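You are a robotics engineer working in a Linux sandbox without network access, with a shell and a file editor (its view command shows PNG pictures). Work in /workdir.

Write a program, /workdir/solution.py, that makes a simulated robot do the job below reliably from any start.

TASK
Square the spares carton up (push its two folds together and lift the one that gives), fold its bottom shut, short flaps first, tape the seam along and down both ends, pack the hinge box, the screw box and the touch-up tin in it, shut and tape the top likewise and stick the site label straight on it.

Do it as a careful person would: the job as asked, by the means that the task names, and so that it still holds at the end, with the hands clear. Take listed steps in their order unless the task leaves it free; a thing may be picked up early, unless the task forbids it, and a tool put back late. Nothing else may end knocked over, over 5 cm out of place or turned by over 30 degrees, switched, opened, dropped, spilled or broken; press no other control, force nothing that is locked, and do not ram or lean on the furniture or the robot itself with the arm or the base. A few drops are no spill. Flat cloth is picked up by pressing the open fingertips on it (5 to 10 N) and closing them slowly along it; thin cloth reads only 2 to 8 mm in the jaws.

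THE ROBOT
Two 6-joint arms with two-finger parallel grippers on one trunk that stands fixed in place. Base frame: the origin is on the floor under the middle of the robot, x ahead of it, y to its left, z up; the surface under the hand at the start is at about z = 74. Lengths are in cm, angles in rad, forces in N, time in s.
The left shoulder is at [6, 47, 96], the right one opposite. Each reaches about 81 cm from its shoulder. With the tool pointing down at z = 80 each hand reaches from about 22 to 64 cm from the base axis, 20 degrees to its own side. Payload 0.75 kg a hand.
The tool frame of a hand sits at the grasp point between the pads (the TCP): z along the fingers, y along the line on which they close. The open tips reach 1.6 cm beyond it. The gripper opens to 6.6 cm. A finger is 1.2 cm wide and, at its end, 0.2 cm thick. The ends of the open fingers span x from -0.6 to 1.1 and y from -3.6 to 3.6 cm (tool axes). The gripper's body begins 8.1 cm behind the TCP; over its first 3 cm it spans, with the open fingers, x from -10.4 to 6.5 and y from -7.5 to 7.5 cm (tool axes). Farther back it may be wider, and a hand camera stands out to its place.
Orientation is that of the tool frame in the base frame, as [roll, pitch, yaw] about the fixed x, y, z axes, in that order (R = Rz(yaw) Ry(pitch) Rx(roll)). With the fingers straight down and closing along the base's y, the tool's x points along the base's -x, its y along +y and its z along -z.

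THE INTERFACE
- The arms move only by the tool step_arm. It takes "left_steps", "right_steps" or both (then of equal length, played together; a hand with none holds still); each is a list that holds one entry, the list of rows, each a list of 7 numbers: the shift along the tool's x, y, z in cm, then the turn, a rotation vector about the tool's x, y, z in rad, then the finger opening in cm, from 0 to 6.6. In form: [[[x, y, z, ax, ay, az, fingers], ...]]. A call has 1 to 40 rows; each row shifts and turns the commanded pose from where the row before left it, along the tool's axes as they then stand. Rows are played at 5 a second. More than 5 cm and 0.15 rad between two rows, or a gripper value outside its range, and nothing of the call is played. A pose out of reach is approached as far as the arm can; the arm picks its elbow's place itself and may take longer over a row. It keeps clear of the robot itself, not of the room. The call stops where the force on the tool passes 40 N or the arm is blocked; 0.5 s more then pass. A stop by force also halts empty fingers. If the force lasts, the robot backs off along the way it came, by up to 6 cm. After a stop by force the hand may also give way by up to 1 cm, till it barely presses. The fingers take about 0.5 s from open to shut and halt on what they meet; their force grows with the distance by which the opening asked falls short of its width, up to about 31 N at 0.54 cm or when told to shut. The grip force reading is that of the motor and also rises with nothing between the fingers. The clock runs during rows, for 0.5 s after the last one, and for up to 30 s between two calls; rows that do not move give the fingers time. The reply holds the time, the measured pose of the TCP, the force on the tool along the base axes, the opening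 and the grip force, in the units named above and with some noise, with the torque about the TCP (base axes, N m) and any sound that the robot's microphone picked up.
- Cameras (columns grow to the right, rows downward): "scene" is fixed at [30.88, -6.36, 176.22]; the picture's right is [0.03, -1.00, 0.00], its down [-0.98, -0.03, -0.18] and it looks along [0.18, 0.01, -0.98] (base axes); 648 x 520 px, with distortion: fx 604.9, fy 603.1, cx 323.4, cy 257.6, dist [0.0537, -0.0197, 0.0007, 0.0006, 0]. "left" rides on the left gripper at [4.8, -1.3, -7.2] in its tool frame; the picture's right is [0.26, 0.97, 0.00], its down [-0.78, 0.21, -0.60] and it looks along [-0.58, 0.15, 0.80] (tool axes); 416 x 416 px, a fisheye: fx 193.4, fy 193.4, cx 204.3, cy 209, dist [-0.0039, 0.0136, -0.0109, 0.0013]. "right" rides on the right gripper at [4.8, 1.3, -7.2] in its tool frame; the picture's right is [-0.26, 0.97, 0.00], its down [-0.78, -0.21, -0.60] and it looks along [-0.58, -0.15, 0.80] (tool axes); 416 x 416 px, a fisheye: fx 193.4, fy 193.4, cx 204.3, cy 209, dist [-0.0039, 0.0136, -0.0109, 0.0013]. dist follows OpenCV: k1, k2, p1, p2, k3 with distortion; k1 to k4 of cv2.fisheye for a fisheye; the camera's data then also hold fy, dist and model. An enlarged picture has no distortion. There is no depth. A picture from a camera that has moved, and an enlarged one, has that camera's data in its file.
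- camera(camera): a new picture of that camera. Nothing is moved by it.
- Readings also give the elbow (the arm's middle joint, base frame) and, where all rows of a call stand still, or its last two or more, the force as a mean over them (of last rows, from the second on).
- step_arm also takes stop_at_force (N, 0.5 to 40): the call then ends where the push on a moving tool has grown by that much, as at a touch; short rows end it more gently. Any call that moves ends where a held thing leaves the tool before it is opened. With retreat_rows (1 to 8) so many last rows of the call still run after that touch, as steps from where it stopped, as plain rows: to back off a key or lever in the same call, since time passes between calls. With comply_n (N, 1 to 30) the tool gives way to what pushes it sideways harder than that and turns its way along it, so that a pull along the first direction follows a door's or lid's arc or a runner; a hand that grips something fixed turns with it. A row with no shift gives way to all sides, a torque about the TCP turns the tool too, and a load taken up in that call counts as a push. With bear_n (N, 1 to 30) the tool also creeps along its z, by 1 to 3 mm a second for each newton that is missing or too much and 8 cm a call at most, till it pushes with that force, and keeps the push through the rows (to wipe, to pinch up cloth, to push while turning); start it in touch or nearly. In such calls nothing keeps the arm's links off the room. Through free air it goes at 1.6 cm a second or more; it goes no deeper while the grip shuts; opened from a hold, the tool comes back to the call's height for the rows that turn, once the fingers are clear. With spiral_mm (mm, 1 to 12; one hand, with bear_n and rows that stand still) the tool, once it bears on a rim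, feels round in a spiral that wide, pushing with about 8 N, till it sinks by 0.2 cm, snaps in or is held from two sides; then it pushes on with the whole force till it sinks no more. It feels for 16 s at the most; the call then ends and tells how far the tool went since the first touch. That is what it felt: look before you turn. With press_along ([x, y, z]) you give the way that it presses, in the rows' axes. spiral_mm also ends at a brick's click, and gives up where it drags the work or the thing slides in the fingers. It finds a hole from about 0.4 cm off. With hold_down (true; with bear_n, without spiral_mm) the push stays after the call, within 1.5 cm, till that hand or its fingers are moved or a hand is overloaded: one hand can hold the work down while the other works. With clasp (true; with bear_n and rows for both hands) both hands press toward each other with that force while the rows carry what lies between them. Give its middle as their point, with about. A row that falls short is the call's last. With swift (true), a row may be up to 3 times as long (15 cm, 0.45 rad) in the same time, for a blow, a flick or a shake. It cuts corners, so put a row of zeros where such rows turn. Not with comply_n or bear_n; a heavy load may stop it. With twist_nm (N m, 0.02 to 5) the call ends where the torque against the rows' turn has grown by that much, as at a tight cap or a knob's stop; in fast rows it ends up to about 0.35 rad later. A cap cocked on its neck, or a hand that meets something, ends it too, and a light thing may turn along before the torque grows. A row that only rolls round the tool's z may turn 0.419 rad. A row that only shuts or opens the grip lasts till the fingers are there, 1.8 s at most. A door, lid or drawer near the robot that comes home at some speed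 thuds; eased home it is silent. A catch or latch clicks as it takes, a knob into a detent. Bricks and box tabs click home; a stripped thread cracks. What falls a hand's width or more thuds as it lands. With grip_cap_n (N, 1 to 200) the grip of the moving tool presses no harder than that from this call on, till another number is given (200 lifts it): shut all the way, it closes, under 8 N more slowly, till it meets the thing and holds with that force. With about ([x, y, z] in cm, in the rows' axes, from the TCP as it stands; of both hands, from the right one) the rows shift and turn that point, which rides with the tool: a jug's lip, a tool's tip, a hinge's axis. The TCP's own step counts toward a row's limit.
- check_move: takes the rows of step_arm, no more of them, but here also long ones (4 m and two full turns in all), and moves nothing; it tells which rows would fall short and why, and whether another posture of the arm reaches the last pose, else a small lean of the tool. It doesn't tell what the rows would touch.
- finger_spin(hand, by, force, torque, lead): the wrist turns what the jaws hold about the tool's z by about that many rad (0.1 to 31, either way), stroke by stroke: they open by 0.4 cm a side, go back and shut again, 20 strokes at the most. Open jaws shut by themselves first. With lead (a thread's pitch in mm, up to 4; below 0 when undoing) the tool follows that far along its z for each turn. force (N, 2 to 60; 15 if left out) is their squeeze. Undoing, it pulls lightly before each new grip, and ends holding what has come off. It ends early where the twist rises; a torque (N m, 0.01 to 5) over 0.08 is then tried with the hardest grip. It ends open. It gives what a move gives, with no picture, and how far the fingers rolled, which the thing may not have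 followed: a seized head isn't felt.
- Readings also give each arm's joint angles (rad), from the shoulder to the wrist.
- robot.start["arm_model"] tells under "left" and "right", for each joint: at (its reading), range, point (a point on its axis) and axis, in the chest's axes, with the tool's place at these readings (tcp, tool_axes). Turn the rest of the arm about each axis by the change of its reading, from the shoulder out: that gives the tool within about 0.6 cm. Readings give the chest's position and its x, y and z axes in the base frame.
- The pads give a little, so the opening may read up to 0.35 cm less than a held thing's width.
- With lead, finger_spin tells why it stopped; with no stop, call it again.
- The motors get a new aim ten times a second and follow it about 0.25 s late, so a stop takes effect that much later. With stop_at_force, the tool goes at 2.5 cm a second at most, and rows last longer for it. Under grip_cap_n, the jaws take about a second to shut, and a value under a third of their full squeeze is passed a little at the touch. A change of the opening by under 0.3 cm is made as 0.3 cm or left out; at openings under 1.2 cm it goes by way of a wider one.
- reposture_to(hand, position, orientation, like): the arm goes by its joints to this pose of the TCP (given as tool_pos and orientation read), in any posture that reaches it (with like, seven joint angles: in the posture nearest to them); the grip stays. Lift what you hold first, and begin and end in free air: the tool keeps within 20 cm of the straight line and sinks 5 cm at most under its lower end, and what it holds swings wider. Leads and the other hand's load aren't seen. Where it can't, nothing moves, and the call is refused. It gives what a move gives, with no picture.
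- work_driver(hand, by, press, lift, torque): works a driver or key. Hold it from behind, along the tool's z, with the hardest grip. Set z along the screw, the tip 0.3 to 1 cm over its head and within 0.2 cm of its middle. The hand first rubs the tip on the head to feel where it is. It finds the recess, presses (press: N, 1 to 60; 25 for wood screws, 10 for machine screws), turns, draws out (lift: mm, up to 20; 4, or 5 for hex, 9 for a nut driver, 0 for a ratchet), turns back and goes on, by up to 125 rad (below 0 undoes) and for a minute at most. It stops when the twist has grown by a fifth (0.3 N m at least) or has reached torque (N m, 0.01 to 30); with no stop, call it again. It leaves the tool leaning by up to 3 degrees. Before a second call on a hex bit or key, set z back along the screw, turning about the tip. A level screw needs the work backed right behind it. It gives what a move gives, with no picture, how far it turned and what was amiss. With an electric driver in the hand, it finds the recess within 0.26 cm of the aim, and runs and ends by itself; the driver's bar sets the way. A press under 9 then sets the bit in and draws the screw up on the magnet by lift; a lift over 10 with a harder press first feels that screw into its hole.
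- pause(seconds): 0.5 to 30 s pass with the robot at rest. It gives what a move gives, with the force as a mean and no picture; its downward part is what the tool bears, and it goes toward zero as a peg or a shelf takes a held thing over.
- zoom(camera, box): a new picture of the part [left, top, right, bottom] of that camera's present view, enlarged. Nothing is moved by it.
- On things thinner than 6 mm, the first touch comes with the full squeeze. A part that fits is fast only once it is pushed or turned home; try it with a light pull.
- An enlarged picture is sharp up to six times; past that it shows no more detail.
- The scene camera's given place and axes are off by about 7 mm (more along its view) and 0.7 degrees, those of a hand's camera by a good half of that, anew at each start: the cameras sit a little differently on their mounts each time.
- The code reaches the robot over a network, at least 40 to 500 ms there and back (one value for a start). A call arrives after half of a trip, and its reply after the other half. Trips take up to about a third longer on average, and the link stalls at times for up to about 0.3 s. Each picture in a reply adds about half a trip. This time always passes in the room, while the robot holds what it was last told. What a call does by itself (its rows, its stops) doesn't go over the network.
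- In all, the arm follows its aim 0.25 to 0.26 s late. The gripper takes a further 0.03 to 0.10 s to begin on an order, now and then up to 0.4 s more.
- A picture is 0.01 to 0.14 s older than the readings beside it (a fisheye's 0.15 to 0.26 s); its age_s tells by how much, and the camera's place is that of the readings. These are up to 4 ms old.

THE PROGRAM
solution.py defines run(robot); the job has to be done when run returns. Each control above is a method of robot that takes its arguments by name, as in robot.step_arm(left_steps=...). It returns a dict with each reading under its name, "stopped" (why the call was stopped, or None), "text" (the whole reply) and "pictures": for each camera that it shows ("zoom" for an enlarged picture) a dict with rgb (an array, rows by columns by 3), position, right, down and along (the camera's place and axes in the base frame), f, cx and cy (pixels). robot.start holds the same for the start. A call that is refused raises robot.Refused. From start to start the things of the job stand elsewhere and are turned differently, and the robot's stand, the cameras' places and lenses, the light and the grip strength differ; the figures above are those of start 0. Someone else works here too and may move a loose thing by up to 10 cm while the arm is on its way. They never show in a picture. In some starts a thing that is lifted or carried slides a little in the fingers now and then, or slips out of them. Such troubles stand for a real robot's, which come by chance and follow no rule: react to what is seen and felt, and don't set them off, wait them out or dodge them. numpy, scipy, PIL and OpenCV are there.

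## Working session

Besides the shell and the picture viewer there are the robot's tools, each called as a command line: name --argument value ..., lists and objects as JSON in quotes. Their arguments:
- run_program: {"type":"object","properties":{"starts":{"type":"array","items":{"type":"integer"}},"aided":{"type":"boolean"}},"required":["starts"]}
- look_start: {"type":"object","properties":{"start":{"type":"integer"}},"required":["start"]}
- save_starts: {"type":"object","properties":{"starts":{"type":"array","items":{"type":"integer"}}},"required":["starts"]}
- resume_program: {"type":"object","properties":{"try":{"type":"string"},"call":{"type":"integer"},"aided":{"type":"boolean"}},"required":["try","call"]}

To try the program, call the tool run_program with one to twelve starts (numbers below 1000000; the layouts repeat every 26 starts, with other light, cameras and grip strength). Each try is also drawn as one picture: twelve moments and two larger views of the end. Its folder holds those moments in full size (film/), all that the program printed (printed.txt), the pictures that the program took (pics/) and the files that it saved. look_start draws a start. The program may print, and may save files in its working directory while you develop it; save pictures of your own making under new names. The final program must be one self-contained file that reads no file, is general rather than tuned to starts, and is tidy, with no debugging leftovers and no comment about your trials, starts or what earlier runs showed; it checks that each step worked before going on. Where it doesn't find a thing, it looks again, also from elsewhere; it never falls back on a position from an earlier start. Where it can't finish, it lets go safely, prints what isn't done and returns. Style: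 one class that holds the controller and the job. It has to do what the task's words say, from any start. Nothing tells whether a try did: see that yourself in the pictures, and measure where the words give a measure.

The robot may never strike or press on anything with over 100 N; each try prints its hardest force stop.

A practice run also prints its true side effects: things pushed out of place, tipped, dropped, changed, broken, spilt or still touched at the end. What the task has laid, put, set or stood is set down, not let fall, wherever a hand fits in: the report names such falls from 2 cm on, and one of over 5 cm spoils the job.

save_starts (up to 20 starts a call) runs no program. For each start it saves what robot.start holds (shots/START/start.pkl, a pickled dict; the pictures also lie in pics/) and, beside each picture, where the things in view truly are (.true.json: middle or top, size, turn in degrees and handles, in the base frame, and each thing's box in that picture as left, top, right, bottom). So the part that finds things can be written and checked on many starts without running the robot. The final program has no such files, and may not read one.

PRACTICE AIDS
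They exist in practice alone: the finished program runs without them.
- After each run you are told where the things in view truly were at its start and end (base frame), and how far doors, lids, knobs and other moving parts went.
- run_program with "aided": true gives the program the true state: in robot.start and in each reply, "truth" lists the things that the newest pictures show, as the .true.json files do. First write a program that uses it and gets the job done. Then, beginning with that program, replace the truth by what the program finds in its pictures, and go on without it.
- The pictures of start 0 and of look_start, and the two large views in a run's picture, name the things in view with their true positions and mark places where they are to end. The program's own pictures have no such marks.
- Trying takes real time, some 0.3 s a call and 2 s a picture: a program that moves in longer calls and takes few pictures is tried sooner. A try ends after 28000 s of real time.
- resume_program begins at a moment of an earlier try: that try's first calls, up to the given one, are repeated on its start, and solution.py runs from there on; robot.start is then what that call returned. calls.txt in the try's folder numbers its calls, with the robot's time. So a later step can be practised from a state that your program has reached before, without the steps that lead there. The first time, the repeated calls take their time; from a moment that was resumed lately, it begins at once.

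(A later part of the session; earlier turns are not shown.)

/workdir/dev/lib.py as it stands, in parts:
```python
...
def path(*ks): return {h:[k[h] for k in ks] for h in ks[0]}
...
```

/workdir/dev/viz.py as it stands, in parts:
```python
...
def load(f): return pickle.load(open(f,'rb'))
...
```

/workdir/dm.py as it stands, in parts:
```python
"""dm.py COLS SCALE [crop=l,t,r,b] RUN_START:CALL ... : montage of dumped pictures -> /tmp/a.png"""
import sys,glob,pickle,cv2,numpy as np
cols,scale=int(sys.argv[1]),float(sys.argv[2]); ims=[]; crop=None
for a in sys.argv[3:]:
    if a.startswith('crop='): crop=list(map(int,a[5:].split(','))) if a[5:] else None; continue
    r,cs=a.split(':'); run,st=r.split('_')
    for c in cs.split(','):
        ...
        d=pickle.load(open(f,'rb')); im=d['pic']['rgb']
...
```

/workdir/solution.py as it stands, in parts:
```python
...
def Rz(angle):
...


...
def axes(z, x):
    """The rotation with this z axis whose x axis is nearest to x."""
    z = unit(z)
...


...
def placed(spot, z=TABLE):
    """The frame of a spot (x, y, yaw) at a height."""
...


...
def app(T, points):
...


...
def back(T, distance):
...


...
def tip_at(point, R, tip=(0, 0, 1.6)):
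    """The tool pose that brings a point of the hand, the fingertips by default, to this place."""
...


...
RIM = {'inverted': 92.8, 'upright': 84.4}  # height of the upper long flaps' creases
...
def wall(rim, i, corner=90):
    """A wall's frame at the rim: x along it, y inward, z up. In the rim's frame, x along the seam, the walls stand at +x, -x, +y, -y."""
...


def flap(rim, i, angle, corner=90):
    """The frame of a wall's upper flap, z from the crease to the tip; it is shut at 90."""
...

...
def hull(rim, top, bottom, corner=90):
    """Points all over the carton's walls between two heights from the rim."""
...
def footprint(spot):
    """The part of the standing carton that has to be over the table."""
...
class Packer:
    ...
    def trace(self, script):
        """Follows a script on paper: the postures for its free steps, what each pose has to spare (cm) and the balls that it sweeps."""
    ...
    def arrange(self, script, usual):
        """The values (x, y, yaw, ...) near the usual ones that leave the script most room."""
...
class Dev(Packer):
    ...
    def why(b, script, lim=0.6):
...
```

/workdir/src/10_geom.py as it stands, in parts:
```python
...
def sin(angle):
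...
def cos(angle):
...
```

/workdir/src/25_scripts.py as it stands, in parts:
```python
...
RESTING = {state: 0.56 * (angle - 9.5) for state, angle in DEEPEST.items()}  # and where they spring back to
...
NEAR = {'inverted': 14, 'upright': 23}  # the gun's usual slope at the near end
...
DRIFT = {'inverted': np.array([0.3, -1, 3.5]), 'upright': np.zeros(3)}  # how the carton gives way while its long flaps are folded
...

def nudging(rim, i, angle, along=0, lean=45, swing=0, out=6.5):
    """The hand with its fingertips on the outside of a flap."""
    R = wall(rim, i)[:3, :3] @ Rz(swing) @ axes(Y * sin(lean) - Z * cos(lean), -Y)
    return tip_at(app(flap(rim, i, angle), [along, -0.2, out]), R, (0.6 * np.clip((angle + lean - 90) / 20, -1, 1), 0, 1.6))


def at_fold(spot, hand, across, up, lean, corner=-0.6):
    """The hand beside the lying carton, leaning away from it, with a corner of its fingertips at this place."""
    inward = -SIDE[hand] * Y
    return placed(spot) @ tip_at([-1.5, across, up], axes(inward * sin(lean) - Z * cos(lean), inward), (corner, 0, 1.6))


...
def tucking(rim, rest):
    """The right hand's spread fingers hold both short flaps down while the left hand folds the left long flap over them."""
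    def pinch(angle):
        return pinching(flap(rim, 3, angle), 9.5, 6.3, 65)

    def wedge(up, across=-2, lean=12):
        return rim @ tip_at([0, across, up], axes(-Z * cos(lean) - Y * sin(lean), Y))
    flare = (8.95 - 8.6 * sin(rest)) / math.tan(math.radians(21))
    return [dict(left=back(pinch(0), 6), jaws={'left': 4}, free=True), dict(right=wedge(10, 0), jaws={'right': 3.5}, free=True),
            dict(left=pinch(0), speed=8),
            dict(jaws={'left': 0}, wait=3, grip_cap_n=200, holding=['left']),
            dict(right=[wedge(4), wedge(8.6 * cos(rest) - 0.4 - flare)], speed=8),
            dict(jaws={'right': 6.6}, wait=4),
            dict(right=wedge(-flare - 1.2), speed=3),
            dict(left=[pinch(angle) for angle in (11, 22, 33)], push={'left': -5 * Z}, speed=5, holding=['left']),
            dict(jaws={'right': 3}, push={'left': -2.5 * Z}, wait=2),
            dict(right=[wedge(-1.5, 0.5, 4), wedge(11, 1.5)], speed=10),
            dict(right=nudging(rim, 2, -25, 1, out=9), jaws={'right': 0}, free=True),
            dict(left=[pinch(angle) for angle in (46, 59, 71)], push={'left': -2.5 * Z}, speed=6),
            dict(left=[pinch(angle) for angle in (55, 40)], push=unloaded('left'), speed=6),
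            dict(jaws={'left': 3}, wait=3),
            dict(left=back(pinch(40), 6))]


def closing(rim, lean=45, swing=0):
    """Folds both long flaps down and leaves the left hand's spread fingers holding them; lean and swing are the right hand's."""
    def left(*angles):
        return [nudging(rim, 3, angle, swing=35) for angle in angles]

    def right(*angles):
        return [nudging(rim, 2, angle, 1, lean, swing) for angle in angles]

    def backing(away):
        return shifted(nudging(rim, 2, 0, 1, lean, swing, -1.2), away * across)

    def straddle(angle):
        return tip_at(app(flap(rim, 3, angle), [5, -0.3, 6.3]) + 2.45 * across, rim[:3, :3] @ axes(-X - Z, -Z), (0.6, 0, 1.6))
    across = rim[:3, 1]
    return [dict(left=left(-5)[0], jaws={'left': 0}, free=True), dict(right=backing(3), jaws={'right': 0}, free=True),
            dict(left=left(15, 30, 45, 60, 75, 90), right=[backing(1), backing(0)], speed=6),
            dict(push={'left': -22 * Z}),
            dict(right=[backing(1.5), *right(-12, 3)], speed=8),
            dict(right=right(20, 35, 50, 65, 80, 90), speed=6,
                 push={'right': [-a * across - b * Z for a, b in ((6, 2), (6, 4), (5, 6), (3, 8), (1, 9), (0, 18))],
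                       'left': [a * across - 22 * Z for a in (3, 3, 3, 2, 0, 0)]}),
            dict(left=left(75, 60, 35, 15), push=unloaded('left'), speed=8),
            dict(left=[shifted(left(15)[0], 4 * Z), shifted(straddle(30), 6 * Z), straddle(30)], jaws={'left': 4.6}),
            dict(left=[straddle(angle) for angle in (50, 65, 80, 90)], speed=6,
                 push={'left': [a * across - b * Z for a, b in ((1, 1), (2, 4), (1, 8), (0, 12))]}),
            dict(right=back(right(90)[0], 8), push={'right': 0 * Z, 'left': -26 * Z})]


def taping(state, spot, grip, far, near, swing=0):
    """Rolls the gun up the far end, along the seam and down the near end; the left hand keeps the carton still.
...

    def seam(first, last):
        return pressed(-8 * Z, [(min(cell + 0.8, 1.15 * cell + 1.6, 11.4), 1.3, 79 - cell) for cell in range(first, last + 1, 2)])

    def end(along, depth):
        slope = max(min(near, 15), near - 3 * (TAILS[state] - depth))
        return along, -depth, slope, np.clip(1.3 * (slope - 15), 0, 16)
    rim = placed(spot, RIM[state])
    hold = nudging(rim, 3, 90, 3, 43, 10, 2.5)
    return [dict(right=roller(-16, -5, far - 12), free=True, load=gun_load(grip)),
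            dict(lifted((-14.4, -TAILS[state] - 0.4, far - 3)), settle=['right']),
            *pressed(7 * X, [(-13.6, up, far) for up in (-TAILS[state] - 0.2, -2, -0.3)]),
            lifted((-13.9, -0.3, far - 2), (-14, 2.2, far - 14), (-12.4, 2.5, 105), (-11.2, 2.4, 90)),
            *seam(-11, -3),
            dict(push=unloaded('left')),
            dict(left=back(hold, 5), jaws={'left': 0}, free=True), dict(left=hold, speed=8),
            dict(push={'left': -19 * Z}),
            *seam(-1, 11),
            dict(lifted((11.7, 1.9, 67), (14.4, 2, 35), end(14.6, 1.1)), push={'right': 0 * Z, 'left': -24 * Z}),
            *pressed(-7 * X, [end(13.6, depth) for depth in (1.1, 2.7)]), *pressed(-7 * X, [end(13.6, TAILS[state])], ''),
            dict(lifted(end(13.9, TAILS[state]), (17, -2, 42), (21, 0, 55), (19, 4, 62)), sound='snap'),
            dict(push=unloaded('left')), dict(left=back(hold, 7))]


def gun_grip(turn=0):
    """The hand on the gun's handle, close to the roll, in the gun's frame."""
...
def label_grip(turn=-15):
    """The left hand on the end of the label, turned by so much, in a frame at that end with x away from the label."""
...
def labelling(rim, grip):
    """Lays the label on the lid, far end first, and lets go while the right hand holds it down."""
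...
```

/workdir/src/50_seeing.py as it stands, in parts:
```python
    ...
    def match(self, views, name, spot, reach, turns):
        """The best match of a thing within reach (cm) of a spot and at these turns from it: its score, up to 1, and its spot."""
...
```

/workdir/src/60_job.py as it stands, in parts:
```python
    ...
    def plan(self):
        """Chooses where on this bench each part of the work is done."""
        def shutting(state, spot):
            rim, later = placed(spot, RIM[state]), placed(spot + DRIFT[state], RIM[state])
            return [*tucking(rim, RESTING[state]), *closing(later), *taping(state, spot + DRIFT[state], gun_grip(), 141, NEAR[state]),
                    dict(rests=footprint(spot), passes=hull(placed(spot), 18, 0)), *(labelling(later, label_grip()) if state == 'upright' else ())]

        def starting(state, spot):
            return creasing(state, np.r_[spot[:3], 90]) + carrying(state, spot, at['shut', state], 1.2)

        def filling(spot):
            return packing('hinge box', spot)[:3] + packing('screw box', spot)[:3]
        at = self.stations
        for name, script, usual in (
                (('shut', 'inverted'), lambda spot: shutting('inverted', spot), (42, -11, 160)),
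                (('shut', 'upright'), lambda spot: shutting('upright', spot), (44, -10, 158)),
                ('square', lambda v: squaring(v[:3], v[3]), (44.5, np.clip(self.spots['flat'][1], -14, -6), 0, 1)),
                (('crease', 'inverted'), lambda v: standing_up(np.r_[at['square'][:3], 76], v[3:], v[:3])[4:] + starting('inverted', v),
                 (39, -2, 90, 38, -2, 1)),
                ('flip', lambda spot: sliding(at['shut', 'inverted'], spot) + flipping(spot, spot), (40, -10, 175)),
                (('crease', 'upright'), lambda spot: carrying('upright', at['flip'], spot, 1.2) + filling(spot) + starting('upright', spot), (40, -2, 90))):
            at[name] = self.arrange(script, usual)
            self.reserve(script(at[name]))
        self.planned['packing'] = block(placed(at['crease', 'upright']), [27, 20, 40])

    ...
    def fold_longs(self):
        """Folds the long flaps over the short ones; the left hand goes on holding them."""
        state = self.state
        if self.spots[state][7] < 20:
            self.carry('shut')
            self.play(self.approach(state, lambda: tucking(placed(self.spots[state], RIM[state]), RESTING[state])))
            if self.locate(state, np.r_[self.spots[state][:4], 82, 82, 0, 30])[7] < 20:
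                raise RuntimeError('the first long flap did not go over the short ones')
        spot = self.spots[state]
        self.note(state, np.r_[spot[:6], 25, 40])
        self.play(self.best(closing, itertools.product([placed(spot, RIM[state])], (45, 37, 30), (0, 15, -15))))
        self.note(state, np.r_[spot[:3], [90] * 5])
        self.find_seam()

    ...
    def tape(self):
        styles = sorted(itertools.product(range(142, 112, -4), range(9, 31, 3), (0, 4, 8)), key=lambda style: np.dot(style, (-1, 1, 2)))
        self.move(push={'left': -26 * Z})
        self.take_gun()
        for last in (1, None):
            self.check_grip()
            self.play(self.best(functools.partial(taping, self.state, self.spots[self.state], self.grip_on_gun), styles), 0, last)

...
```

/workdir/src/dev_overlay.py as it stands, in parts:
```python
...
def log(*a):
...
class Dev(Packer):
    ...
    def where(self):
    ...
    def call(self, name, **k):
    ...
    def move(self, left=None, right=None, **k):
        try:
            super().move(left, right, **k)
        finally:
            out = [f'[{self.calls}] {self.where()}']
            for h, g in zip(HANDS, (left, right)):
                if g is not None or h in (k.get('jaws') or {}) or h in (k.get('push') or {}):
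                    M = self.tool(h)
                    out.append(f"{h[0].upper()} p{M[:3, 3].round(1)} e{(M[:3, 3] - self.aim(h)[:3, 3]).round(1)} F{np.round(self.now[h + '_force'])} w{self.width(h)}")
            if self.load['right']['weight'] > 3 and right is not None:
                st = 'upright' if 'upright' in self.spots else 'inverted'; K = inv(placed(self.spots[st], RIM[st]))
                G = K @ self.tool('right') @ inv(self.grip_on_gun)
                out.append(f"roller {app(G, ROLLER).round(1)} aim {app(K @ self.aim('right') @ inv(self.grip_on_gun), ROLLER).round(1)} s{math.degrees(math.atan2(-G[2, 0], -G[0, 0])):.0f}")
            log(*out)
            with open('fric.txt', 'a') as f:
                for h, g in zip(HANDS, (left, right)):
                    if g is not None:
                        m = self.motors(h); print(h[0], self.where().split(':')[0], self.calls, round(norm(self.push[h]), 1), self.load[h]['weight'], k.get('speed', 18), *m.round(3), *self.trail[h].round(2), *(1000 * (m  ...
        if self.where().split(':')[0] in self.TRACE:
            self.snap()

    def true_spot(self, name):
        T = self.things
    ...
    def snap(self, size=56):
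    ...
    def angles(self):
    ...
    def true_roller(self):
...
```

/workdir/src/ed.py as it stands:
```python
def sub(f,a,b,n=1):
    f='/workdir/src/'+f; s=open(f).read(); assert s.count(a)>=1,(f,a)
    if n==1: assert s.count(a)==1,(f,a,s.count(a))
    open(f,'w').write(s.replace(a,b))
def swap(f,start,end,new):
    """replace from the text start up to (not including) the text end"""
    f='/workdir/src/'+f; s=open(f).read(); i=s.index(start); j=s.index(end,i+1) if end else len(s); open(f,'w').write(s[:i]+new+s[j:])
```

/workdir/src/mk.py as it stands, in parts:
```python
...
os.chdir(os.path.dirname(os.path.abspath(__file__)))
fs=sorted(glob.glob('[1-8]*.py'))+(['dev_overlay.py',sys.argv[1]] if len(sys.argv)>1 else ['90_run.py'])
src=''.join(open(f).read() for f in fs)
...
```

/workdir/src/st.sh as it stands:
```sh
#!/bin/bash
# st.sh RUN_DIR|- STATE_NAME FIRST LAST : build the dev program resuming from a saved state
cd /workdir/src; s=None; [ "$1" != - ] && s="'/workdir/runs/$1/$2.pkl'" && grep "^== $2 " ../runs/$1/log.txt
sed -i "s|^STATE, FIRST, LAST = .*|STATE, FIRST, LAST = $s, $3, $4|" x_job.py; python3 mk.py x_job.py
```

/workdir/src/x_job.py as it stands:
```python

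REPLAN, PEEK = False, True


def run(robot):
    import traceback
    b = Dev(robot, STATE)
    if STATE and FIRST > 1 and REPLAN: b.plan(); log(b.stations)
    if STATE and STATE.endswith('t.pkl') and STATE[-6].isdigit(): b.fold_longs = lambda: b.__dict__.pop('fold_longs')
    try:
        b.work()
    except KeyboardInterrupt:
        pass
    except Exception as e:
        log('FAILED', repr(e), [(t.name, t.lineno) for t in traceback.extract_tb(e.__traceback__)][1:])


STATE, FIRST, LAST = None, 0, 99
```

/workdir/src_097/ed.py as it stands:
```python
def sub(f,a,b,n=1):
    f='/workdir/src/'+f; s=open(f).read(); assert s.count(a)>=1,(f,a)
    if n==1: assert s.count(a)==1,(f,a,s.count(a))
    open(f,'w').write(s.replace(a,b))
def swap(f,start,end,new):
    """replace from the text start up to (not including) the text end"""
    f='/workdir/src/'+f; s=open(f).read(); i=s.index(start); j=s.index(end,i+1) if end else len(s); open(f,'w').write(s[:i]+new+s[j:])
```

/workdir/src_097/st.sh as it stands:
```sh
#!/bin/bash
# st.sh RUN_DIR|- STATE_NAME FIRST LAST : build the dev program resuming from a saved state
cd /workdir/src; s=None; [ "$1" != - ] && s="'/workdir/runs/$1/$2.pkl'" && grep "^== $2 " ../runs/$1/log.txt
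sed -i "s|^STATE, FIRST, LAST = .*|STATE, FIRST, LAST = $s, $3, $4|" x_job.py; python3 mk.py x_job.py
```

```bash
cd /workdir; cat cl.py; for r in 096 097 098 099; do python3 cl.py $r; done | cut -c1-200 | head -70
```

```text
import re,glob,sys
for d in sorted(sum([glob.glob(f'runs/{r}_start*') for r in sys.argv[1:]],[])):
    L=[re.sub(r' +',' ',l).replace('[ ','[').replace('. ',' ').replace('.]',']') for l in open(d+'/log.txt') if not l.startswith('  tight')]
    for i,l in enumerate(L[:-4]):
        if re.match(r' find (inv|upr)',l) and 'fold_longs' in L[i+1] and 'w0.0' in L[i+1] and 'w0.0' in L[i+2]:
            g=lambda l,h='L':(re.search(h+r' p\[.*?\] (e\[.*?\] F\[.*?\]) w([\d.]+)',l) or [0,'',''])
            print(d[5:].replace('start',''),l.split()[1][:3],'est',l.split('[')[2].split(']')[0].split()[2:][::5],'true',' '.join(l.split('true [')[1].split()[3:]),'| 71:',g(L[i-4])[1],g(L[i-4])[2],'| close:',g(L[i+3])[1],'R',g(L[i+3],'R')[1],'| R90',g(L[i+5],'R')[1])
097_38 inv est ['144.3', '32.2'] true 87.7 82.2 88.5 -0.1 32.5] | 71: e[-0 -0.3 0.3] F[-1 5 5] 0.27 | close: e[1.2 0.5 1 ] F[1 2 8] R e[-0.1 0.1 -0.1] F[-5 -5 0] | R90 e[-0.1 -0.1 -0.1] F[-4 -3 -1]
097_52 inv est ['150.4', '31'] true 87.8 82.1 88.5 -0.9 32 ] | 71: e[-0 -0.2 0.2] F[-1 5 5] 0.25 | close: e[1.1 0.4 1 ] F[2 -1 7] R e[0.1 -0.1 -0 ] F[-4 -3 -0] | R90 e[-0 -0.2 -0.3] F[-4 -4 -0]
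097_57 inv est ['152.1', '32.8'] true 87.8 82.3 88.5 -0.8 32.6] | 71: e[0.1 -0.2 0.2] F[0 4 4] 0.24 | close: e[1.1 0.3 0.8] F[1 3 8] R e[0.1 0.1 0.1] F[-3 -5 2] | R90 e[0.1 -0.1 0.1] F[-2 -4 0]
097_57 upr est ['150.6', '30.8'] true 88.1 82.6 88.2 -0.4 32 ] | 71: e[-0.1 -0.5 0.3] F[0 0 5] 0.24 | close: e[0.9 0.5 0.4] F[1 3 6] R e[0.4 0.3 0.3] F[-2 -5 2] | R90 e[0.2 0.2 0.4] F[-4 -4 -0]
097_68 inv est ['144', '32.2'] true 89.1 84.4 86.8 -0.1 33.2] | 71: e[-0.1 -0.3 0.2] F[-1 4 4] 0.25 | close: e[1.1 0.4 1 ] F[2 1 8] R e[-0 0 -0] F[-4 -5 -0] | R90 e[-0.2 -0 -0.2] F[-4 -4 -0]
097_71 inv est ['147.6', '33.2'] true 88.5 83.3 87.8 -0.9 32.9] | 71: e[-0.2 -0.4 0.2] F[0 4 6] 0.27 | close: e[1.2 0.5 1 ] F[3 1 8] R e[0.3 -0 0.1] F[-3 -4 0] | R90 e[0.2 -0.2 -0.1] F[-3 -3 -1]
097_73 inv est ['144.9', '33'] true 89.2 84.5 86.7 -0.8 32.9] | 71: e[-0.2 -0.4 0.1] F[-1 3 4] 0.27 | close: e[0.9 0.4 0.7] F[2 1 7] R e[-0.1 0 -0.2] F[-4 -4 0] | R90 e[-0 0 -0.2] F[-4 -5 -1]
097_73 upr est ['142.3', '31.6'] true 88 82.4 88.4 0.2 32.4] | 71: e[-0.1 -0.4 0.3] F[0 3 5] 0.27 | close: e[1 0.1 1 ] F[2 0 7] R e[0.1 -0.2 -0 ] F[-3 -3 2] | R90 e[-0.2 -0.2 -0.1] F[-3 -4 -1]
097_89 inv est ['150.8', '33.3'] true 87.7 82.3 88.5 -0.5 33.1] | 71: e[0.1 -0.3 0.3] F[-0 1 4] 0.26 | close: e[0.9 0.4 0.8] F[2 1 8] R e[0 0 -0.1] F[-4 -6 2] | R90 e[-0.1 -0.1 -0.1] F[-4 -4 -1]
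098_28 inv est ['152.2', '39'] true 87.9 82.4 88.4 -0.2 32.8] | 71: e[0 -0 0.2] F[-1 5 4] 0.26 | close: e[1.5 0.7 0.6] F[2 3 8] R e[0.3 0.1 0.2] F[-2 -4 2] | R90 e[0.2 -0.1 -0 ] F[-4 -4 -1]
098_28 upr est ['144.9', '32.3'] true 87.7 82.2 88.5 0.2 32.6] | 71: e[-0.1 -0.3 0.1] F[-2 6 6] 0.24 | close: e[1.4 0.2 1.1] F[2 0 7] R e[0.1 0.2 0.1] F[-2 -2 1] | R90 e[-0.1 0.1 0 ] F[-3 -4 0]
098_41 inv est ['143.9', '32.2'] true 90.4 86.2 84.9 -0.5 32.9] | 71: e[-0.1 -0.2 0.1] F[-1 3 4] 0.27 | close: e[0.7 0.4 0.9] F[1 -0 7] R e[0.1 -0.1 0.1] F[-4 -4 -1] | R90 e[-0 -0.2 -0.1] F[-4 -4 -2]
098_41 upr est ['143.9', '32.4'] true 90 85.6 85.5 0.3 33 ] | 71: e[-0.3 -0.2 0.1] F[-0 6 6] 0.27 | close: e[1 0.2 1.1] F[1 -1 7] R e[-0.1 -0.1 -0 ] F[-5 -3 1] | R90 e[-0.2 -0.2 -0.1] F[-5 -4 0]
098_52 inv est ['143.5', '31.9'] true 87.7 82 88.5 -0.3 32 ] | 71: e[-0.1 -0.5 0.3] F[-1 4 4] 0.25 | close: e[1.1 0.5 1.2] F[1 2 8] R e[0.1 -0 0.2] F[-4 -5 1] | R90 e[-0.3 0 -0.1] F[-5 -4 -2]
098_52 upr est ['144', '32.1'] true 88.3 82.9 88 -0 31.9] | 71: e[-0.3 -0.4 0.1] F[-1 3 6] 0.25 | close: e[1.2 0.4 0.9] F[2 0 8] R e[-0 0.1 0.1] F[-4 -3 1] | R90 e[-0 0.1 0.1] F[-4 -5 0]
098_60 inv est ['151.9', '33.9'] true 87.7 82.5 88.5 -0.6 33.7] | 71: e[-0.1 -0.1 0.1] F[1 5 6] 0.28 | close: e[1.4 0.6 1.2] F[3 -3 8] R e[0.1 0.2 0.1] F[-4 -3 0] | R90 e[0.1 0.1 -0.1] F[-4 -4 -1]
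098_60 upr est ['149.6', '33.4'] true 88.7 83.8 87.5 0.2 33.6] | 71: e[0.2 -0.3 0 ] F[-2 6 7] 0.28 | close: e[0.8 0.4 1 ] F[1 1 7] R e[0.1 -0 -0.2] F[-4 -3 1] | R90 e[0 -0.1 -0.1] F[-4 -6 0]
098_73 inv est ['148.5', '34.3'] true 87.7 82.3 88.5 -0.1 33.2] | 71: e[-0.1 -0.2 0.1] F[-2 4 6] 0.25 | close: e[0.9 0.3 0.8] F[0 3 8] R e[0 -0.1 -0.1] F[-4 -5 -1] | R90 e[0.1 -0.1 -0.2] F[-3 -4 -0]
098_73 upr est ['144.3', '32.1'] true 87.8 82.4 88.5 0.1 32.9] | 71: e[-0.2 -0.2 0 ] F[-2 3 6] 0.25 | close: e[1 0.4 1.2] F[3 1 6] R e[0.1 0.1 0.1] F[-5 -3 1] | R90 e[0 -0.1 0.1] F[-6 -3 0]
099_27 inv est ['144.6', '30.3'] true 89.5 84.7 86.1 -0.2 31.8] | 71: e[-0.1 -0.3 0.3] F[-0 4 4] 0.28 | close: e[1 0.5 1 ] F[2 2 7] R e[0.1 0.1 0 ] F[-4 -4 1] | R90 e[-0.2 -0 -0.2] F[-3 -3 -2]
099_33 inv est ['147.6', '31.5'] true 90.1 85.8 85.2 0.2 32.6] | 71: e[0.2 -0.4 0.2] F[-0 3 5] 0.27 | close: e[1.3 0.5 1 ] F[2 1 7] R e[0.2 0 0 ] F[-3 -4 1] | R90 e[0 -0.1 -0.2] F[-4 -4 -1]
099_36 inv est ['141.2', '31.6'] true 87.7 82.1 88.5 -0.8 32.2] | 71: e[-0 -0.5 0.3] F[-1 3 4] 0.27 | close: e[1.4 0.6 1 ] F[2 3 7] R e[0.2 0.1 0.1] F[-5 -4 0] | R90 e[-0.1 0 -0.1] F[-5 -4 -1]
099_38 inv est ['143.9', '32.3'] true 87.7 82.1 88.5 -0.5 32.5] | 71: e[-0.2 -0.5 0.4] F[-2 4 4] 0.27 | close: e[0.9 0.5 0.9] F[2 1 8] R e[0 0.1 0.1] F[-5 -4 0] | R90 e[-0.1 -0.1 -0 ] F[-4 -4 -3]
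099_39 inv est ['141.6', '31.6'] true 87.8 82.1 88.5 -0.4 32 ] | 71: e[-0.2 -0.2 0.3] F[-2 4 4] 0.27 | close: e[1.4 0.9 1.4] F[2 2 8] R e[-0.2 0.3 -0.1] F[-4 -3 2] | R90 e[-0.3 0.1 -0.2] F[-5 -4 -1]
099_40 inv est ['149.1', '32'] true 88.8 83.8 87.3 -0.4 32.7] | 71: e[-0.1 -0.3 0.2] F[-1 5 5] 0.28 | close: e[1 0.5 1 ] F[2 0 8] R e[0.1 -0.1 0.1] F[-5 -3 -0] | R90 e[-0 -0.3 0 ] F[-4 -4 -1]
099_40 upr est ['145.2', '31.2'] true 88 82.4 88.4 0.3 32.3] | 71: e[-0.2 -0.3 0.2] F[-0 4 4] 0.28 | close: e[0.9 0.4 0.8] F[2 2 8] R e[0.1 -0 -0.1] F[-4 -3 1] | R90 e[-0.1 -0.1 -0.2] F[-4 -4 0]
099_71 inv est ['142.6', '32.4'] true 89.1 84.2 86.7 -0.9 32.2] | 71: e[-0.1 -0.2 0.3] F[0 4 5] 0.3 | close: e[0.9 0.5 1.2] F[5 -2 7] R e[0.1 0.2 0.1] F[-3 -3 1] | R90 e[-0.2 0.1 -0 ] F[-3 -3 -2]
099_75 inv est ['143.1', '30.8'] true 88.5 83.3 87.6 -0.1 32.3] | 71: e[-0.3 -0.1 0.2] F[-1 5 4] 0.24 | close: e[1.1 0.5 1.3] F[3 0 8] R e[0.1 -0 -0 ] F[-5 -4 -0] | R90 e[0 0 -0.2] F[-4 -4 -2]
```

```bash
cd /workdir; cat > cl.py <<'EOF'
import re,glob,sys,numpy as np
for d in sorted(sum([glob.glob(f'runs/{r}_start*') for r in sys.argv[1:]],[])):
    L=[re.sub(r' +',' ',l).replace('[ ','[').replace('. ',' ').replace('.]',']').replace(' ]',']') for l in open(d+'/log.txt') if not l.startswith(('  tight','  NOTE'))]
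    for i,l in enumerate(L[:-14]):
        if re.match(r' find (inv|upr)',l) and 'fold_longs' in L[i+1] and 'w0.0' in L[i+1] and 'w0.0' in L[i+2]:
            g=lambda l,h='L':(re.search(h+r' p\[.*?\] e\[(.*?)\] F\[(.*?)\] w([\d.]+)',l) or [0,'0 0 0','0 0 0'])
            tr=lambda l:np.array([float(x) for x in l.split('[')[-1].strip(']\n').split()[:8]]) if 'true [' in l else np.array([float(x) for x in l.split('[')[2].split(']')[0].split()])
            a=tr(l); nx=[x for x in L[i+1:i+18] if x.startswith(' find')]; b=tr(nx[0]) if nx else a
            c,s=np.cos(np.radians(a[2])),np.sin(np.radians(a[2])); R=np.array([[c,s,0],[-s,c,0],[0,0,1]])
            f=lambda l,h:'e%.1f,%.1f,%.1f F%.0f,%.0f,%.0f'%(*(R@np.array(g(l,h)[1].split(),float)),*(R@np.array(g(l,h)[2].split(),float)))
            cf=[x.split()[-1] for x in L[i+1:i+18] if 'confirm' in x]
            print(d[5:].replace('start',''),l.split()[1][:3],'%.1f'%a[3],'L',f(L[i+6],'L'),'R',f(L[i+6],'R'),'| up',f(L[i+7],'L').split()[0],'| hold',f(L[i+10],'L').split()[0],'moved %.1f,%.1f,%.0f'%tuple(R@(b-a)[:3]),*cf[:1])
EOF
python3 cl.py 096 097 098 099; python3 dm.py 2 1 099_36:354 099_40:570 2>&1 | tail -1
```

```text
097_38 inv 87.7 L e0.2,-0.1,-0.6 F6,-3,21 R e-0.3,0.2,1.4 F0,19,33 | up e0.3,1.5,1.0 | hold e0.3,0.7,0.0 moved -0.8,-1.1,-3 99999999
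097_52 inv 87.8 L e0.0,0.0,0.0 F4,-1,2 R e0.0,0.0,0.0 F1,2,5 | up e0.0,0.0,0.0 | hold e0.1,0.3,0.1 moved 0.0,0.0,0
097_57 inv 87.8 L e-0.8,-1.2,0.0 F-1,-3,25 R e-0.1,0.4,0.0 F-1,6,22 | up e-0.1,-0.0,0.1 | hold e0.0,0.1,-0.1 moved -0.8,0.3,-2 99999999
097_57 upr 88.1 L e-0.5,-0.8,0.0 F-6,0,22 R e-0.1,-0.2,0.0 F-0,4,15 | up e0.0,-0.2,0.1 | hold e-0.1,-0.3,-0.1 moved -0.0,0.1,-1 99999999
097_68 inv 89.1 L e-0.6,-1.6,0.1 F-3,-5,27 R e-0.2,0.3,0.1 F-3,5,24 | up e-0.1,-0.1,0.4 | hold e0.1,0.2,0.0 moved -0.3,0.9,-1 99999999
097_71 inv 88.5 L e-0.7,-1.6,0.0 F0,-4,26 R e-0.5,0.4,0.1 F-1,7,22 | up e-0.2,-0.1,0.1 | hold e0.1,0.3,-0.1 moved -0.5,0.0,-1 99999999
097_73 inv 89.2 L e0.1,-0.4,0.0 F6,-5,31 R e-0.1,0.3,0.0 F-0,6,23 | up e-0.0,-0.1,0.1 | hold e0.4,0.5,0.0 moved -0.3,-0.1,-1 99999999
097_73 upr 88.0 L e0.3,1.0,0.0 F1,2,20 R e-0.2,0.6,0.0 F4,19,26 | up e-0.2,-0.1,0.2 | hold e-0.1,-0.1,-0.1 moved -0.5,0.6,-1 99999999
097_89 inv 87.7 L e-0.6,-1.2,0.1 F1,-6,27 R e-0.1,0.3,0.2 F-1,6,22 | up e-0.1,-0.0,0.1 | hold e0.2,0.4,0.0 moved -0.8,0.4,-1 99999999
098_28 inv 87.9 L e-0.4,-0.4,0.1 F3,-4,29 R e-0.3,0.2,0.1 F-1,6,23 | up e-0.2,-0.2,0.0 | hold e-0.3,-0.1,0.0 moved -1.0,0.5,-2 99999999
098_28 upr 87.7 L e0.0,0.6,0.0 F1,1,26 R e0.0,0.1,0.1 F2,11,20 | up e-0.2,-0.0,0.4 | hold e-0.1,0.0,0.0 moved -0.1,0.2,0 44449844
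098_41 inv 90.4 L e0.1,-0.9,-0.1 F8,-5,27 R e-0.4,0.3,0.0 F-2,4,22 | up e0.2,-0.2,0.0 | hold e0.5,0.5,-0.1 moved -0.1,-0.5,0 99889999
098_41 upr 90.0 L e0.4,0.7,0.0 F3,1,22 R e-0.0,0.5,0.1 F4,17,24 | up e-0.1,-0.3,0.3 | hold e-0.0,-0.3,0.0 moved 0.0,0.0,0 98779999
098_52 inv 87.7 L e-0.4,-1.4,-0.1 F0,-4,25 R e0.0,0.3,0.1 F-1,4,23 | up e-0.0,-0.3,0.3 | hold e0.3,0.3,-0.1 moved -0.5,0.4,-1 99999999
098_52 upr 88.3 L e0.0,0.5,-0.1 F-11,1,27 R e0.0,0.1,0.0 F3,17,24 | up e-0.2,-0.1,0.1 | hold e0.1,-0.1,-0.2 moved -0.2,0.2,-1 99999999
098_60 inv 87.7 L e-0.7,-1.7,0.1 F4,-7,29 R e-0.3,0.2,0.1 F1,12,22 | up e0.1,-0.3,0.2 | hold e0.5,0.3,0.0 moved -1.0,-0.2,-2 99999999
098_60 upr 88.7 L e0.2,0.2,0.1 F-5,3,20 R e-0.4,0.2,0.2 F6,22,27 | up e0.2,-0.1,0.3 | hold e0.3,0.1,0.0 moved -0.3,0.3,-1 99999999
098_73 inv 87.7 L e-0.2,-0.8,0.0 F7,-6,30 R e-0.4,0.3,0.0 F-1,8,22 | up e-0.1,-0.3,0.2 | hold e0.3,0.5,-0.1 moved -0.7,0.0,-1 99999999
098_73 upr 87.8 L e-0.4,-0.9,0.0 F-13,2,21 R e-0.2,0.3,0.0 F2,15,20 | up e0.1,-0.1,0.2 | hold e0.3,0.1,-0.1 moved -0.5,0.4,-1 99999999
099_27 inv 89.5 L e0.4,-0.1,-0.8 F3,-3,23 R e-0.1,0.2,1.6 F1,19,35 | up e0.3,1.1,1.1 | hold e0.6,0.9,0.0 moved -0.6,-1.7,-3 40894089
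099_33 inv 90.1 L e0.2,-0.1,-0.2 F11,-6,26 R e-0.4,0.0,0.8 F-1,5,27 | up e-0.2,-0.1,0.3 | hold e0.0,0.4,0.0 moved -0.6,-0.0,-1 99999999
099_36 inv 87.7 L e0.1,-0.3,-0.3 F0,-2,25 R e-0.2,-0.2,0.9 F-2,1,28 | up e-0.1,-0.2,0.5 | hold e0.3,0.5,-0.1 moved -0.6,-1.5,-1 99999999
099_38 inv 87.7 L e0.1,-0.4,0.1 F3,-1,28 R e-0.0,0.4,-0.1 F-1,5,20 | up e0.2,-0.3,0.2 | hold e0.4,0.6,0.0 moved -0.7,0.3,-1 99999999
099_39 inv 87.8 L e-0.1,-0.7,0.1 F3,-2,26 R e0.0,0.3,0.1 F-2,3,22 | up e-0.1,-0.5,0.9 | hold e0.3,0.5,0.1 moved -0.9,0.1,-2 99999999
099_40 inv 88.8 L e0.2,-0.5,0.0 F2,-3,30 R e-0.3,0.4,0.1 F0,7,24 | up e0.2,-0.3,0.2 | hold e0.5,0.4,0.0 moved -0.6,0.4,-1 99999899
099_40 upr 88.0 L e0.2,0.3,0.0 F-3,1,22 R e-0.2,0.2,0.1 F5,19,25 | up e0.1,-0.4,0.4 | hold e0.0,-0.2,-0.1 moved -0.5,0.4,-1 99999999
099_71 inv 89.1 L e-0.3,-1.3,0.0 F-0,-3,28 R e-0.1,0.4,0.1 F-0,9,22 | up e0.1,-0.3,0.3 | hold e0.6,0.6,0.0 moved -0.1,0.3,-1 99999999
099_75 inv 88.5 L e-0.4,-1.9,0.0 F2,-6,25 R e-0.2,0.2,0.0 F-1,7,21 | up e0.1,-0.3,0.4 | hold e0.5,1.0,-0.1 moved -0.5,0.1,-1 99999999
```

View /tmp/a.png

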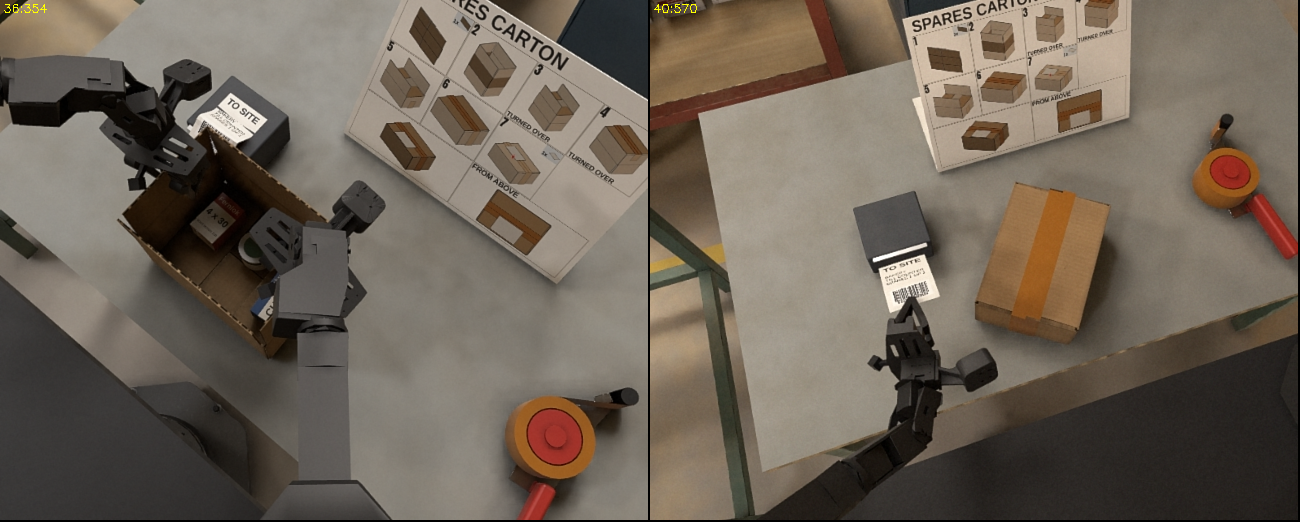

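```bash
cd /workdir/src; cp -r /workdir/src /workdir/src_099; cat > /tmp/e.py <<'EOF'
from ed import *
swap('25_scripts.py', 'def nudging(', 'def at_fold(', '''def nudging(rim, i, angle, along=0, lean=45, swing=0, out=6.3):
    """The hand with its fingertips on the outside of a flap; as that turns, they roll from one corner on to the other."""
    R = wall(rim, i)[:3, :3] @ Rz(swing) @ axes(Y * sin(lean) - Z * cos(lean), -Y)
    corner = 0.6 * np.clip((angle + lean - 90) / 20, -1, 1)
    return tip_at(app(flap(rim, i, angle), [along + corner * sin(swing), -0.2, out - corner * cos(swing)]), R, (corner, 0, 1.6))


''')
sub('25_scripts.py', "nudging(rim, 2, -25, 1, out=9)", "nudging(rim, 2, -25, 1, out=8.4)")
sub('25_scripts.py', "nudging(rim, 2, 0, 1, lean, swing, -1.2)", "nudging(rim, 2, 0, 1, lean, swing, -1.8)")
sub('25_scripts.py', "hold = nudging(rim, 3, 90, 3, 43, 10, 2.5)", "hold = nudging(rim, 3, 90, 3, 43, 25, 3.1)")
sub('25_scripts.py', "dict(left=back(hold, 7))]", "dict(left=back(hold, 5))]")
EOF
PYTHONPATH=. python3 /tmp/e.py; ./st.sh - - 0 99; cd ..; cat > /tmp/t.py <<'EOF'
import sys; sys.path.insert(0,'/workdir')
import solution as S, numpy as np
from solution import *
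for i in (0,12,19,23,1,11):
    b=S.Dev(None,f'/tmp/dry/{i}/1.pkl')
    print(i,b.edges,b.spots['label'].round(),b.spots['leaflet'].round())
    for state,usual in (('inverted',(42,-11,160)),('upright',(44,-10,158))):
      for far in (141,160):
        def sh(spot):
            rim, later = placed(spot, RIM[state]), placed(spot + DRIFT[state], RIM[state])
            return [*tucking(rim, RESTING[state]), *closing(later), *taping(state, spot + DRIFT[state], gun_grip(), far, NEAR[state]),
                    dict(rests=footprint(spot), passes=hull(placed(spot), 18, 0)), *(labelling(later, label_grip()) if state == 'upright' else ())]
        v=b.arrange(sh,usual); print('  ',state[:3],far,v.round(1),b.why(sh(v),1.7)[:230])
EOF
python3 /tmp/t.py
```

```text
0 (30.7, np.float64(45.5)) [60. 13.  0.] [ 76. -19.   0.]
   inv 141 [ 43.9  -5.6 139.1] l0sing=1.0 l2sing=1.0 l7sing=1.5 r16sing=0.8 r17sing=0.8 r19sing=0.8 r20sing=1.2 r25strength=1.5 r26strength=1.5
   inv 160 [ 37.9 -11.8 147.5] r17sing=1.7 r20sing=1.6
   upr 141 [ 44.9 -11.4 142.6] l22reach=1.5 l55sing=1.0 l56sing=1.3 l57sing=1.5 r10sing=1.4 r16sing=1.6 r17sing=1.4 r19sing=1.2 r20sing=0.9 r24sing=1.1
   upr 160 [ 40.6  -8.3 146.1] l55sing=1.5 r10sing=1.1 r16sing=1.5 r17sing=1.3 r19sing=1.0 r20sing=0.7 r24sing=0.9 r25strength=1.4
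12 (35.7, np.float64(40.0)) [ 63.   5. -21.] [ 83. -23. -10.]
   inv 141 [ 42.6  -8.8 142. ] l0sing=1.6 l2sing=1.4 r16sing=1.3 r17sing=1.2 r19sing=1.2 r20sing=1.4 c54hinge box=-1.5
   inv 160 [ 42.3  -8.5 139.1] l0sing=1.2 l2sing=1.1 l7sing=1.7 l22reach=1.7 r16sing=0.9 r17sing=0.9 r19sing=0.9 r20sing=1.1 r25strength=1.6 c54hinge box=-1.5
   upr 141 [ 43.9 -11.2 144.4] l55sing=1.1 l56sing=1.4 l57sing=1.6 r10sing=1.5 r16sing=1.6 r17sing=1.4 r19sing=1.2 r20sing=1.0 r24sing=1.2 c54hinge box=-1.5
   upr 160 [ 43.2 -12.8 142.2] l22reach=1.6 l55sing=0.9 l56sing=1.3 l57sing=1.5 r10sing=1.4 r16sing=1.7 r17sing=1.5 r19sing=1.1 r20sing=0.9 r24sing=1.1 r25strength=1.6 c54hinge box=-1.5
19 (20.7, np.float64(40.0)) [52.  8.  8.] [ 68. -34.   8.]
   inv 141 [ 42.8  -5.2 139.9] l0sing=1.1 l2sing=1.1 l7sing=1.6 r16sing=0.8 r17sing=0.8 r19sing=0.8 r20sing=1.2 c54hinge box=-0.2
   inv 160 [ 36.4 -11.7 150.3] r20sing=1.7 c54screw box=0.0 c54tin=-1.0
   upr 141 [ 40.9 -13.  144.9] l55sing=1.2 l56sing=1.5 r10sing=1.5 r17sing=1.6 r19sing=1.3 r20sing=1.0 r24sing=1.2 r59sing=1.6 r63sing=1.6 c54screw box=-1.5
   upr 160 [ 40.  -14.6 141.6] l55sing=1.0 l56sing=1.3 l57sing=1.5 r10sing=1.3 r17sing=1.6 r19sing=1.0 r20sing=0.8 r24sing=1.0 r59sing=1.4 r63sing=1.4 c54screw box=-0.6
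23 (25.7, np.float64(29.25)) [56.  1. -5.] [ 76. -26.  -4.]
   inv 141 [ 37.9 -11.7 152.1] 
   inv 160 [ 36.9 -11.8 149.4] r20sing=1.6
   upr 141 [ 44.6 -12.  143.3] l22reach=1.5 l55sing=0.9 l56sing=1.3 l57sing=1.5 r10sing=1.5 r16sing=1.6 r17sing=1.4 r19sing=1.2 r20sing=1.0 r24sing=1.2 r25strength=1.7 r26strength=1.7 c54screw box=-0.7
   upr 160 [ 41.1 -12.7 146.1] l55sing=1.3 l56sing=1.5 r10sing=1.7 r17sing=1.6 r19sing=1.4 r20sing=1.1 r24sing=1.3 r25strength=1.5 r59sing=1.7 r63sing=1.7
1 (25.7, 48) [56. 23.  0.] [ 69. -11.   0.]
   inv 141 [ 43.9  -5.6 139.1] l0sing=1.0 l2sing=1.0 l7sing=1.5 r16sing=0.8 r17sing=0.8 r19sing=0.8 r20sing=1.2 r25strength=1.5 r26strength=1.5
   inv 160 [ 36.8 -11.6 149.5] r20sing=1.6
   upr 141 [ 43.  -10.3 145.7] l55sing=1.2 l56sing=1.5 r10sing=1.5 r16sing=1.6 r17sing=1.4 r19sing=1.2 r20sing=1.0 r24sing=1.2
   upr 160 [ 40.7 -11.9 144.3] l55sing=1.2 l56sing=1.6 r10sing=1.3 r17sing=1.5 r19sing=1.1 r20sing=0.8 r24sing=1.0 r59sing=1.6 r63sing=1.6
11 (25.7, np.float64(42.5)) [63.  5. 35.] [ 62. -26.  -2.]
   inv 141 [ 38.1 -11.8 151.9] c54screw box=-0.9
   inv 160 [ 36.2 -14.5 139.2] r16sing=1.2 r17sing=1.0 r19sing=1.1 r20sing=1.0
   upr 141 [ 38.6 -16.  139.3] l22reach=1.7 l55sing=0.9 l56sing=1.2 l57sing=1.5 r10sing=1.2 r17sing=1.7 r19sing=0.8 r20sing=0.7 r24sing=0.8 r59sing=1.2 r63sing=1.2
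   upr 160 [ 37.9   1.8 146.8] l11plate#10=0.0 l22sing=1.7 r10sing=0.5 r16sing=0.9 r17sing=0.6 r19sing=0.4 r20j4=1.2 r20sing=0.2 r24sing=0.5 r25strength=0.9 r25leaflet#25=-2.4 r26strength=1.4 r26leaflet#25=-3.9 r27leaflet#25=-4.2 r28leaflet#25=-3.3 r29leaflet#2
```

```bash
cd /workdir; cat > /tmp/t.py <<'EOF'
import sys; sys.path.insert(0,'/workdir')
import solution as S, numpy as np
from solution import *
b=S.Dev(None,f'/tmp/dry/12/1.pkl')
for state in RIM:
  for spot in ((37,-11,150),(40,-11,150),(43,-11,150),(43,-11,158),(43,-6,150)):
    spot=np.array(spot,float); later = placed(spot + DRIFT[state], RIM[state])
    m=lambda sc: '%.1f'%min(b.trace(sc)[1])
    print(state[:3],spot,'tuck',b.why(tucking(placed(spot,RIM[state]),RESTING[state]),1.5),'| close',[(l,s,m(closing(later,l,s))) for l,s in ((45,0),(45,15),(45,-15),(45,25),(45,-25),(37,0),(30,0))],'| tape',b.why(taping(state,spot+DRIFT[state],gun_grip(),160,NEAR[state]),1.5)[:100],
      '| label '+b.why(labelling(later,label_grip()),1.5) if state=='upright' else '')
EOF
python3 /tmp/t.py | sed "s/[(),']//g"
```

```text
inv [ 37. -11. 150.] tuck  | close [45 0 4.5 45 15 5.0 45 -15 1.1 45 25 5.0 45 -25 0.7 37 0 5.0 30 0 5.0] | tape r0strength=1.4 
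inv [ 40. -11. 150.] tuck  | close [45 0 4.8 45 15 4.8 45 -15 1.5 45 25 4.8 45 -25 0.2 37 0 4.8 30 0 4.8] | tape r0strength=-1.6 r1strength=-0.9 r2strength=-0.4 r3strength=-0.4 r4strength=-0.4 r5strength=-0.6 
inv [ 43. -11. 150.] tuck  | close [45 0 2.9 45 15 2.9 45 -15 1.8 45 25 2.9 45 -25 0.6 37 0 2.9 30 0 2.9] | tape r0strength=-4.5 r1strength=-3.9 r2strength=-3.4 r3strength=-3.4 r4strength=-3.4 r5strength=-3.5 
inv [ 43. -11. 158.] tuck  | close [45 0 2.5 45 15 2.5 45 -15 2.5 45 25 2.5 45 -25 1.7 37 0 2.5 30 0 2.5] | tape r0reach=-1.7 r0strength=-6.4 r0j2=-4.5 r1reach=-1.1 r1strength=-6.4 r1j2=-5.5 r2reach=-0.6 r2strengt 
inv [ 43.  -6. 150.] tuck  | close [45 0 5.0 45 15 5.0 45 -15 1.4 45 25 5.0 45 -25 0.8 37 0 5.0 30 0 5.0] | tape r0strength=-5.4 r1strength=-4.8 r2strength=-4.3 r3strength=-4.3 r4strength=-4.3 r5strength=-4.5 
upr [ 37. -11. 150.] tuck l11plate#10=-1.4 l12plate#10=-0.1 | close [45 0 1.8 45 15 4.3 45 -15 -2.5 45 25 4.3 45 -25 1.6 37 0 1.8 30 0 1.9] | tape r26plate#24=-1.0 | label 
upr [ 40. -11. 150.] tuck  | close [45 0 2.1 45 15 4.5 45 -15 -0.5 45 25 4.5 45 -25 1.3 37 0 2.0 30 0 2.5] | tape r0strength=0.4 r1strength=1.0 r2strength=1.5 r3strength=1.5 r4strength=1.5 r5strength=1.3 | label 
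upr [ 43. -11. 150.] tuck  | close [45 0 2.8 45 15 4.6 45 -15 0.2 45 25 4.6 45 -25 0.8 37 0 2.8 30 0 3.6] | tape r0strength=-2.6 r0j2=0.5 r1strength=-1.9 r1j2=0.1 r2strength=-1.5 r2j2=0.2 r3strength=-1.5 r3j2=1.3  | label l0sing=1.4
upr [ 43. -11. 158.] tuck  | close [45 0 4.6 45 15 4.6 45 -15 1.6 45 25 4.6 45 -25 -0.3 37 0 4.6 30 0 4.6] | tape r0reach=-0.4 r0strength=-6.0 r0j2=-8.0 r1reach=-0.0 r1strength=-5.7 r1j2=-8.7 r2reach=0.4 r2strength | label 
upr [ 43.  -6. 150.] tuck  | close [45 0 1.8 45 15 4.3 45 -15 -0.8 45 25 4.3 45 -25 1.5 37 0 1.9 30 0 3.0] | tape r0strength=-3.5 r0j2=0.0 r1strength=-2.9 r1j2=-0.4 r2strength=-2.4 r2j2=-0.4 r3strength=-2.4 r3j2=0. | label 
```

```bash
cd /workdir/src; cat > /tmp/e.py <<'EOF'
from ed import *
sub('60_job.py', "range(142, 112, -4), range(9, 31, 3), (0, 4, 8))", "range(165, 114, -5), range(9, 31, 3), (0, 4, 8))")
sub('60_job.py', "(42, -11, 160)", "(38, -11, 148)")
sub('60_job.py', "(44, -10, 158)", "(40.5, -11.5, 146)")
sub('60_job.py', "(45, 37, 30), (0, 15, -15))", "(45, 37, 30), (15, 0, 25))")
sub('25_scripts.py', "def closing(rim, lean=45, swing=0):", "def closing(rim, lean=45, swing=15):")
sub('dev_overlay.py', """        if self.where().split(':')[0] in self.TRACE:
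            self.snap()
""", """        if self.where().split(':')[0] in self.TRACE:
            if self.load['right']['weight'] > 3: right is not None and self.true_roller()
            else: self.call('camera', camera='scene'); self.angles()
""")
sub('x_job.py', "REPLAN, PEEK = False, True", "REPLAN, PEEK = False, True\nDev.TRACE = ('tape', 'coax')")
EOF
PYTHONPATH=. python3 /tmp/e.py; ./st.sh 099_start33 6t 6 7
```

```text
== 6t call 199 t 449
```

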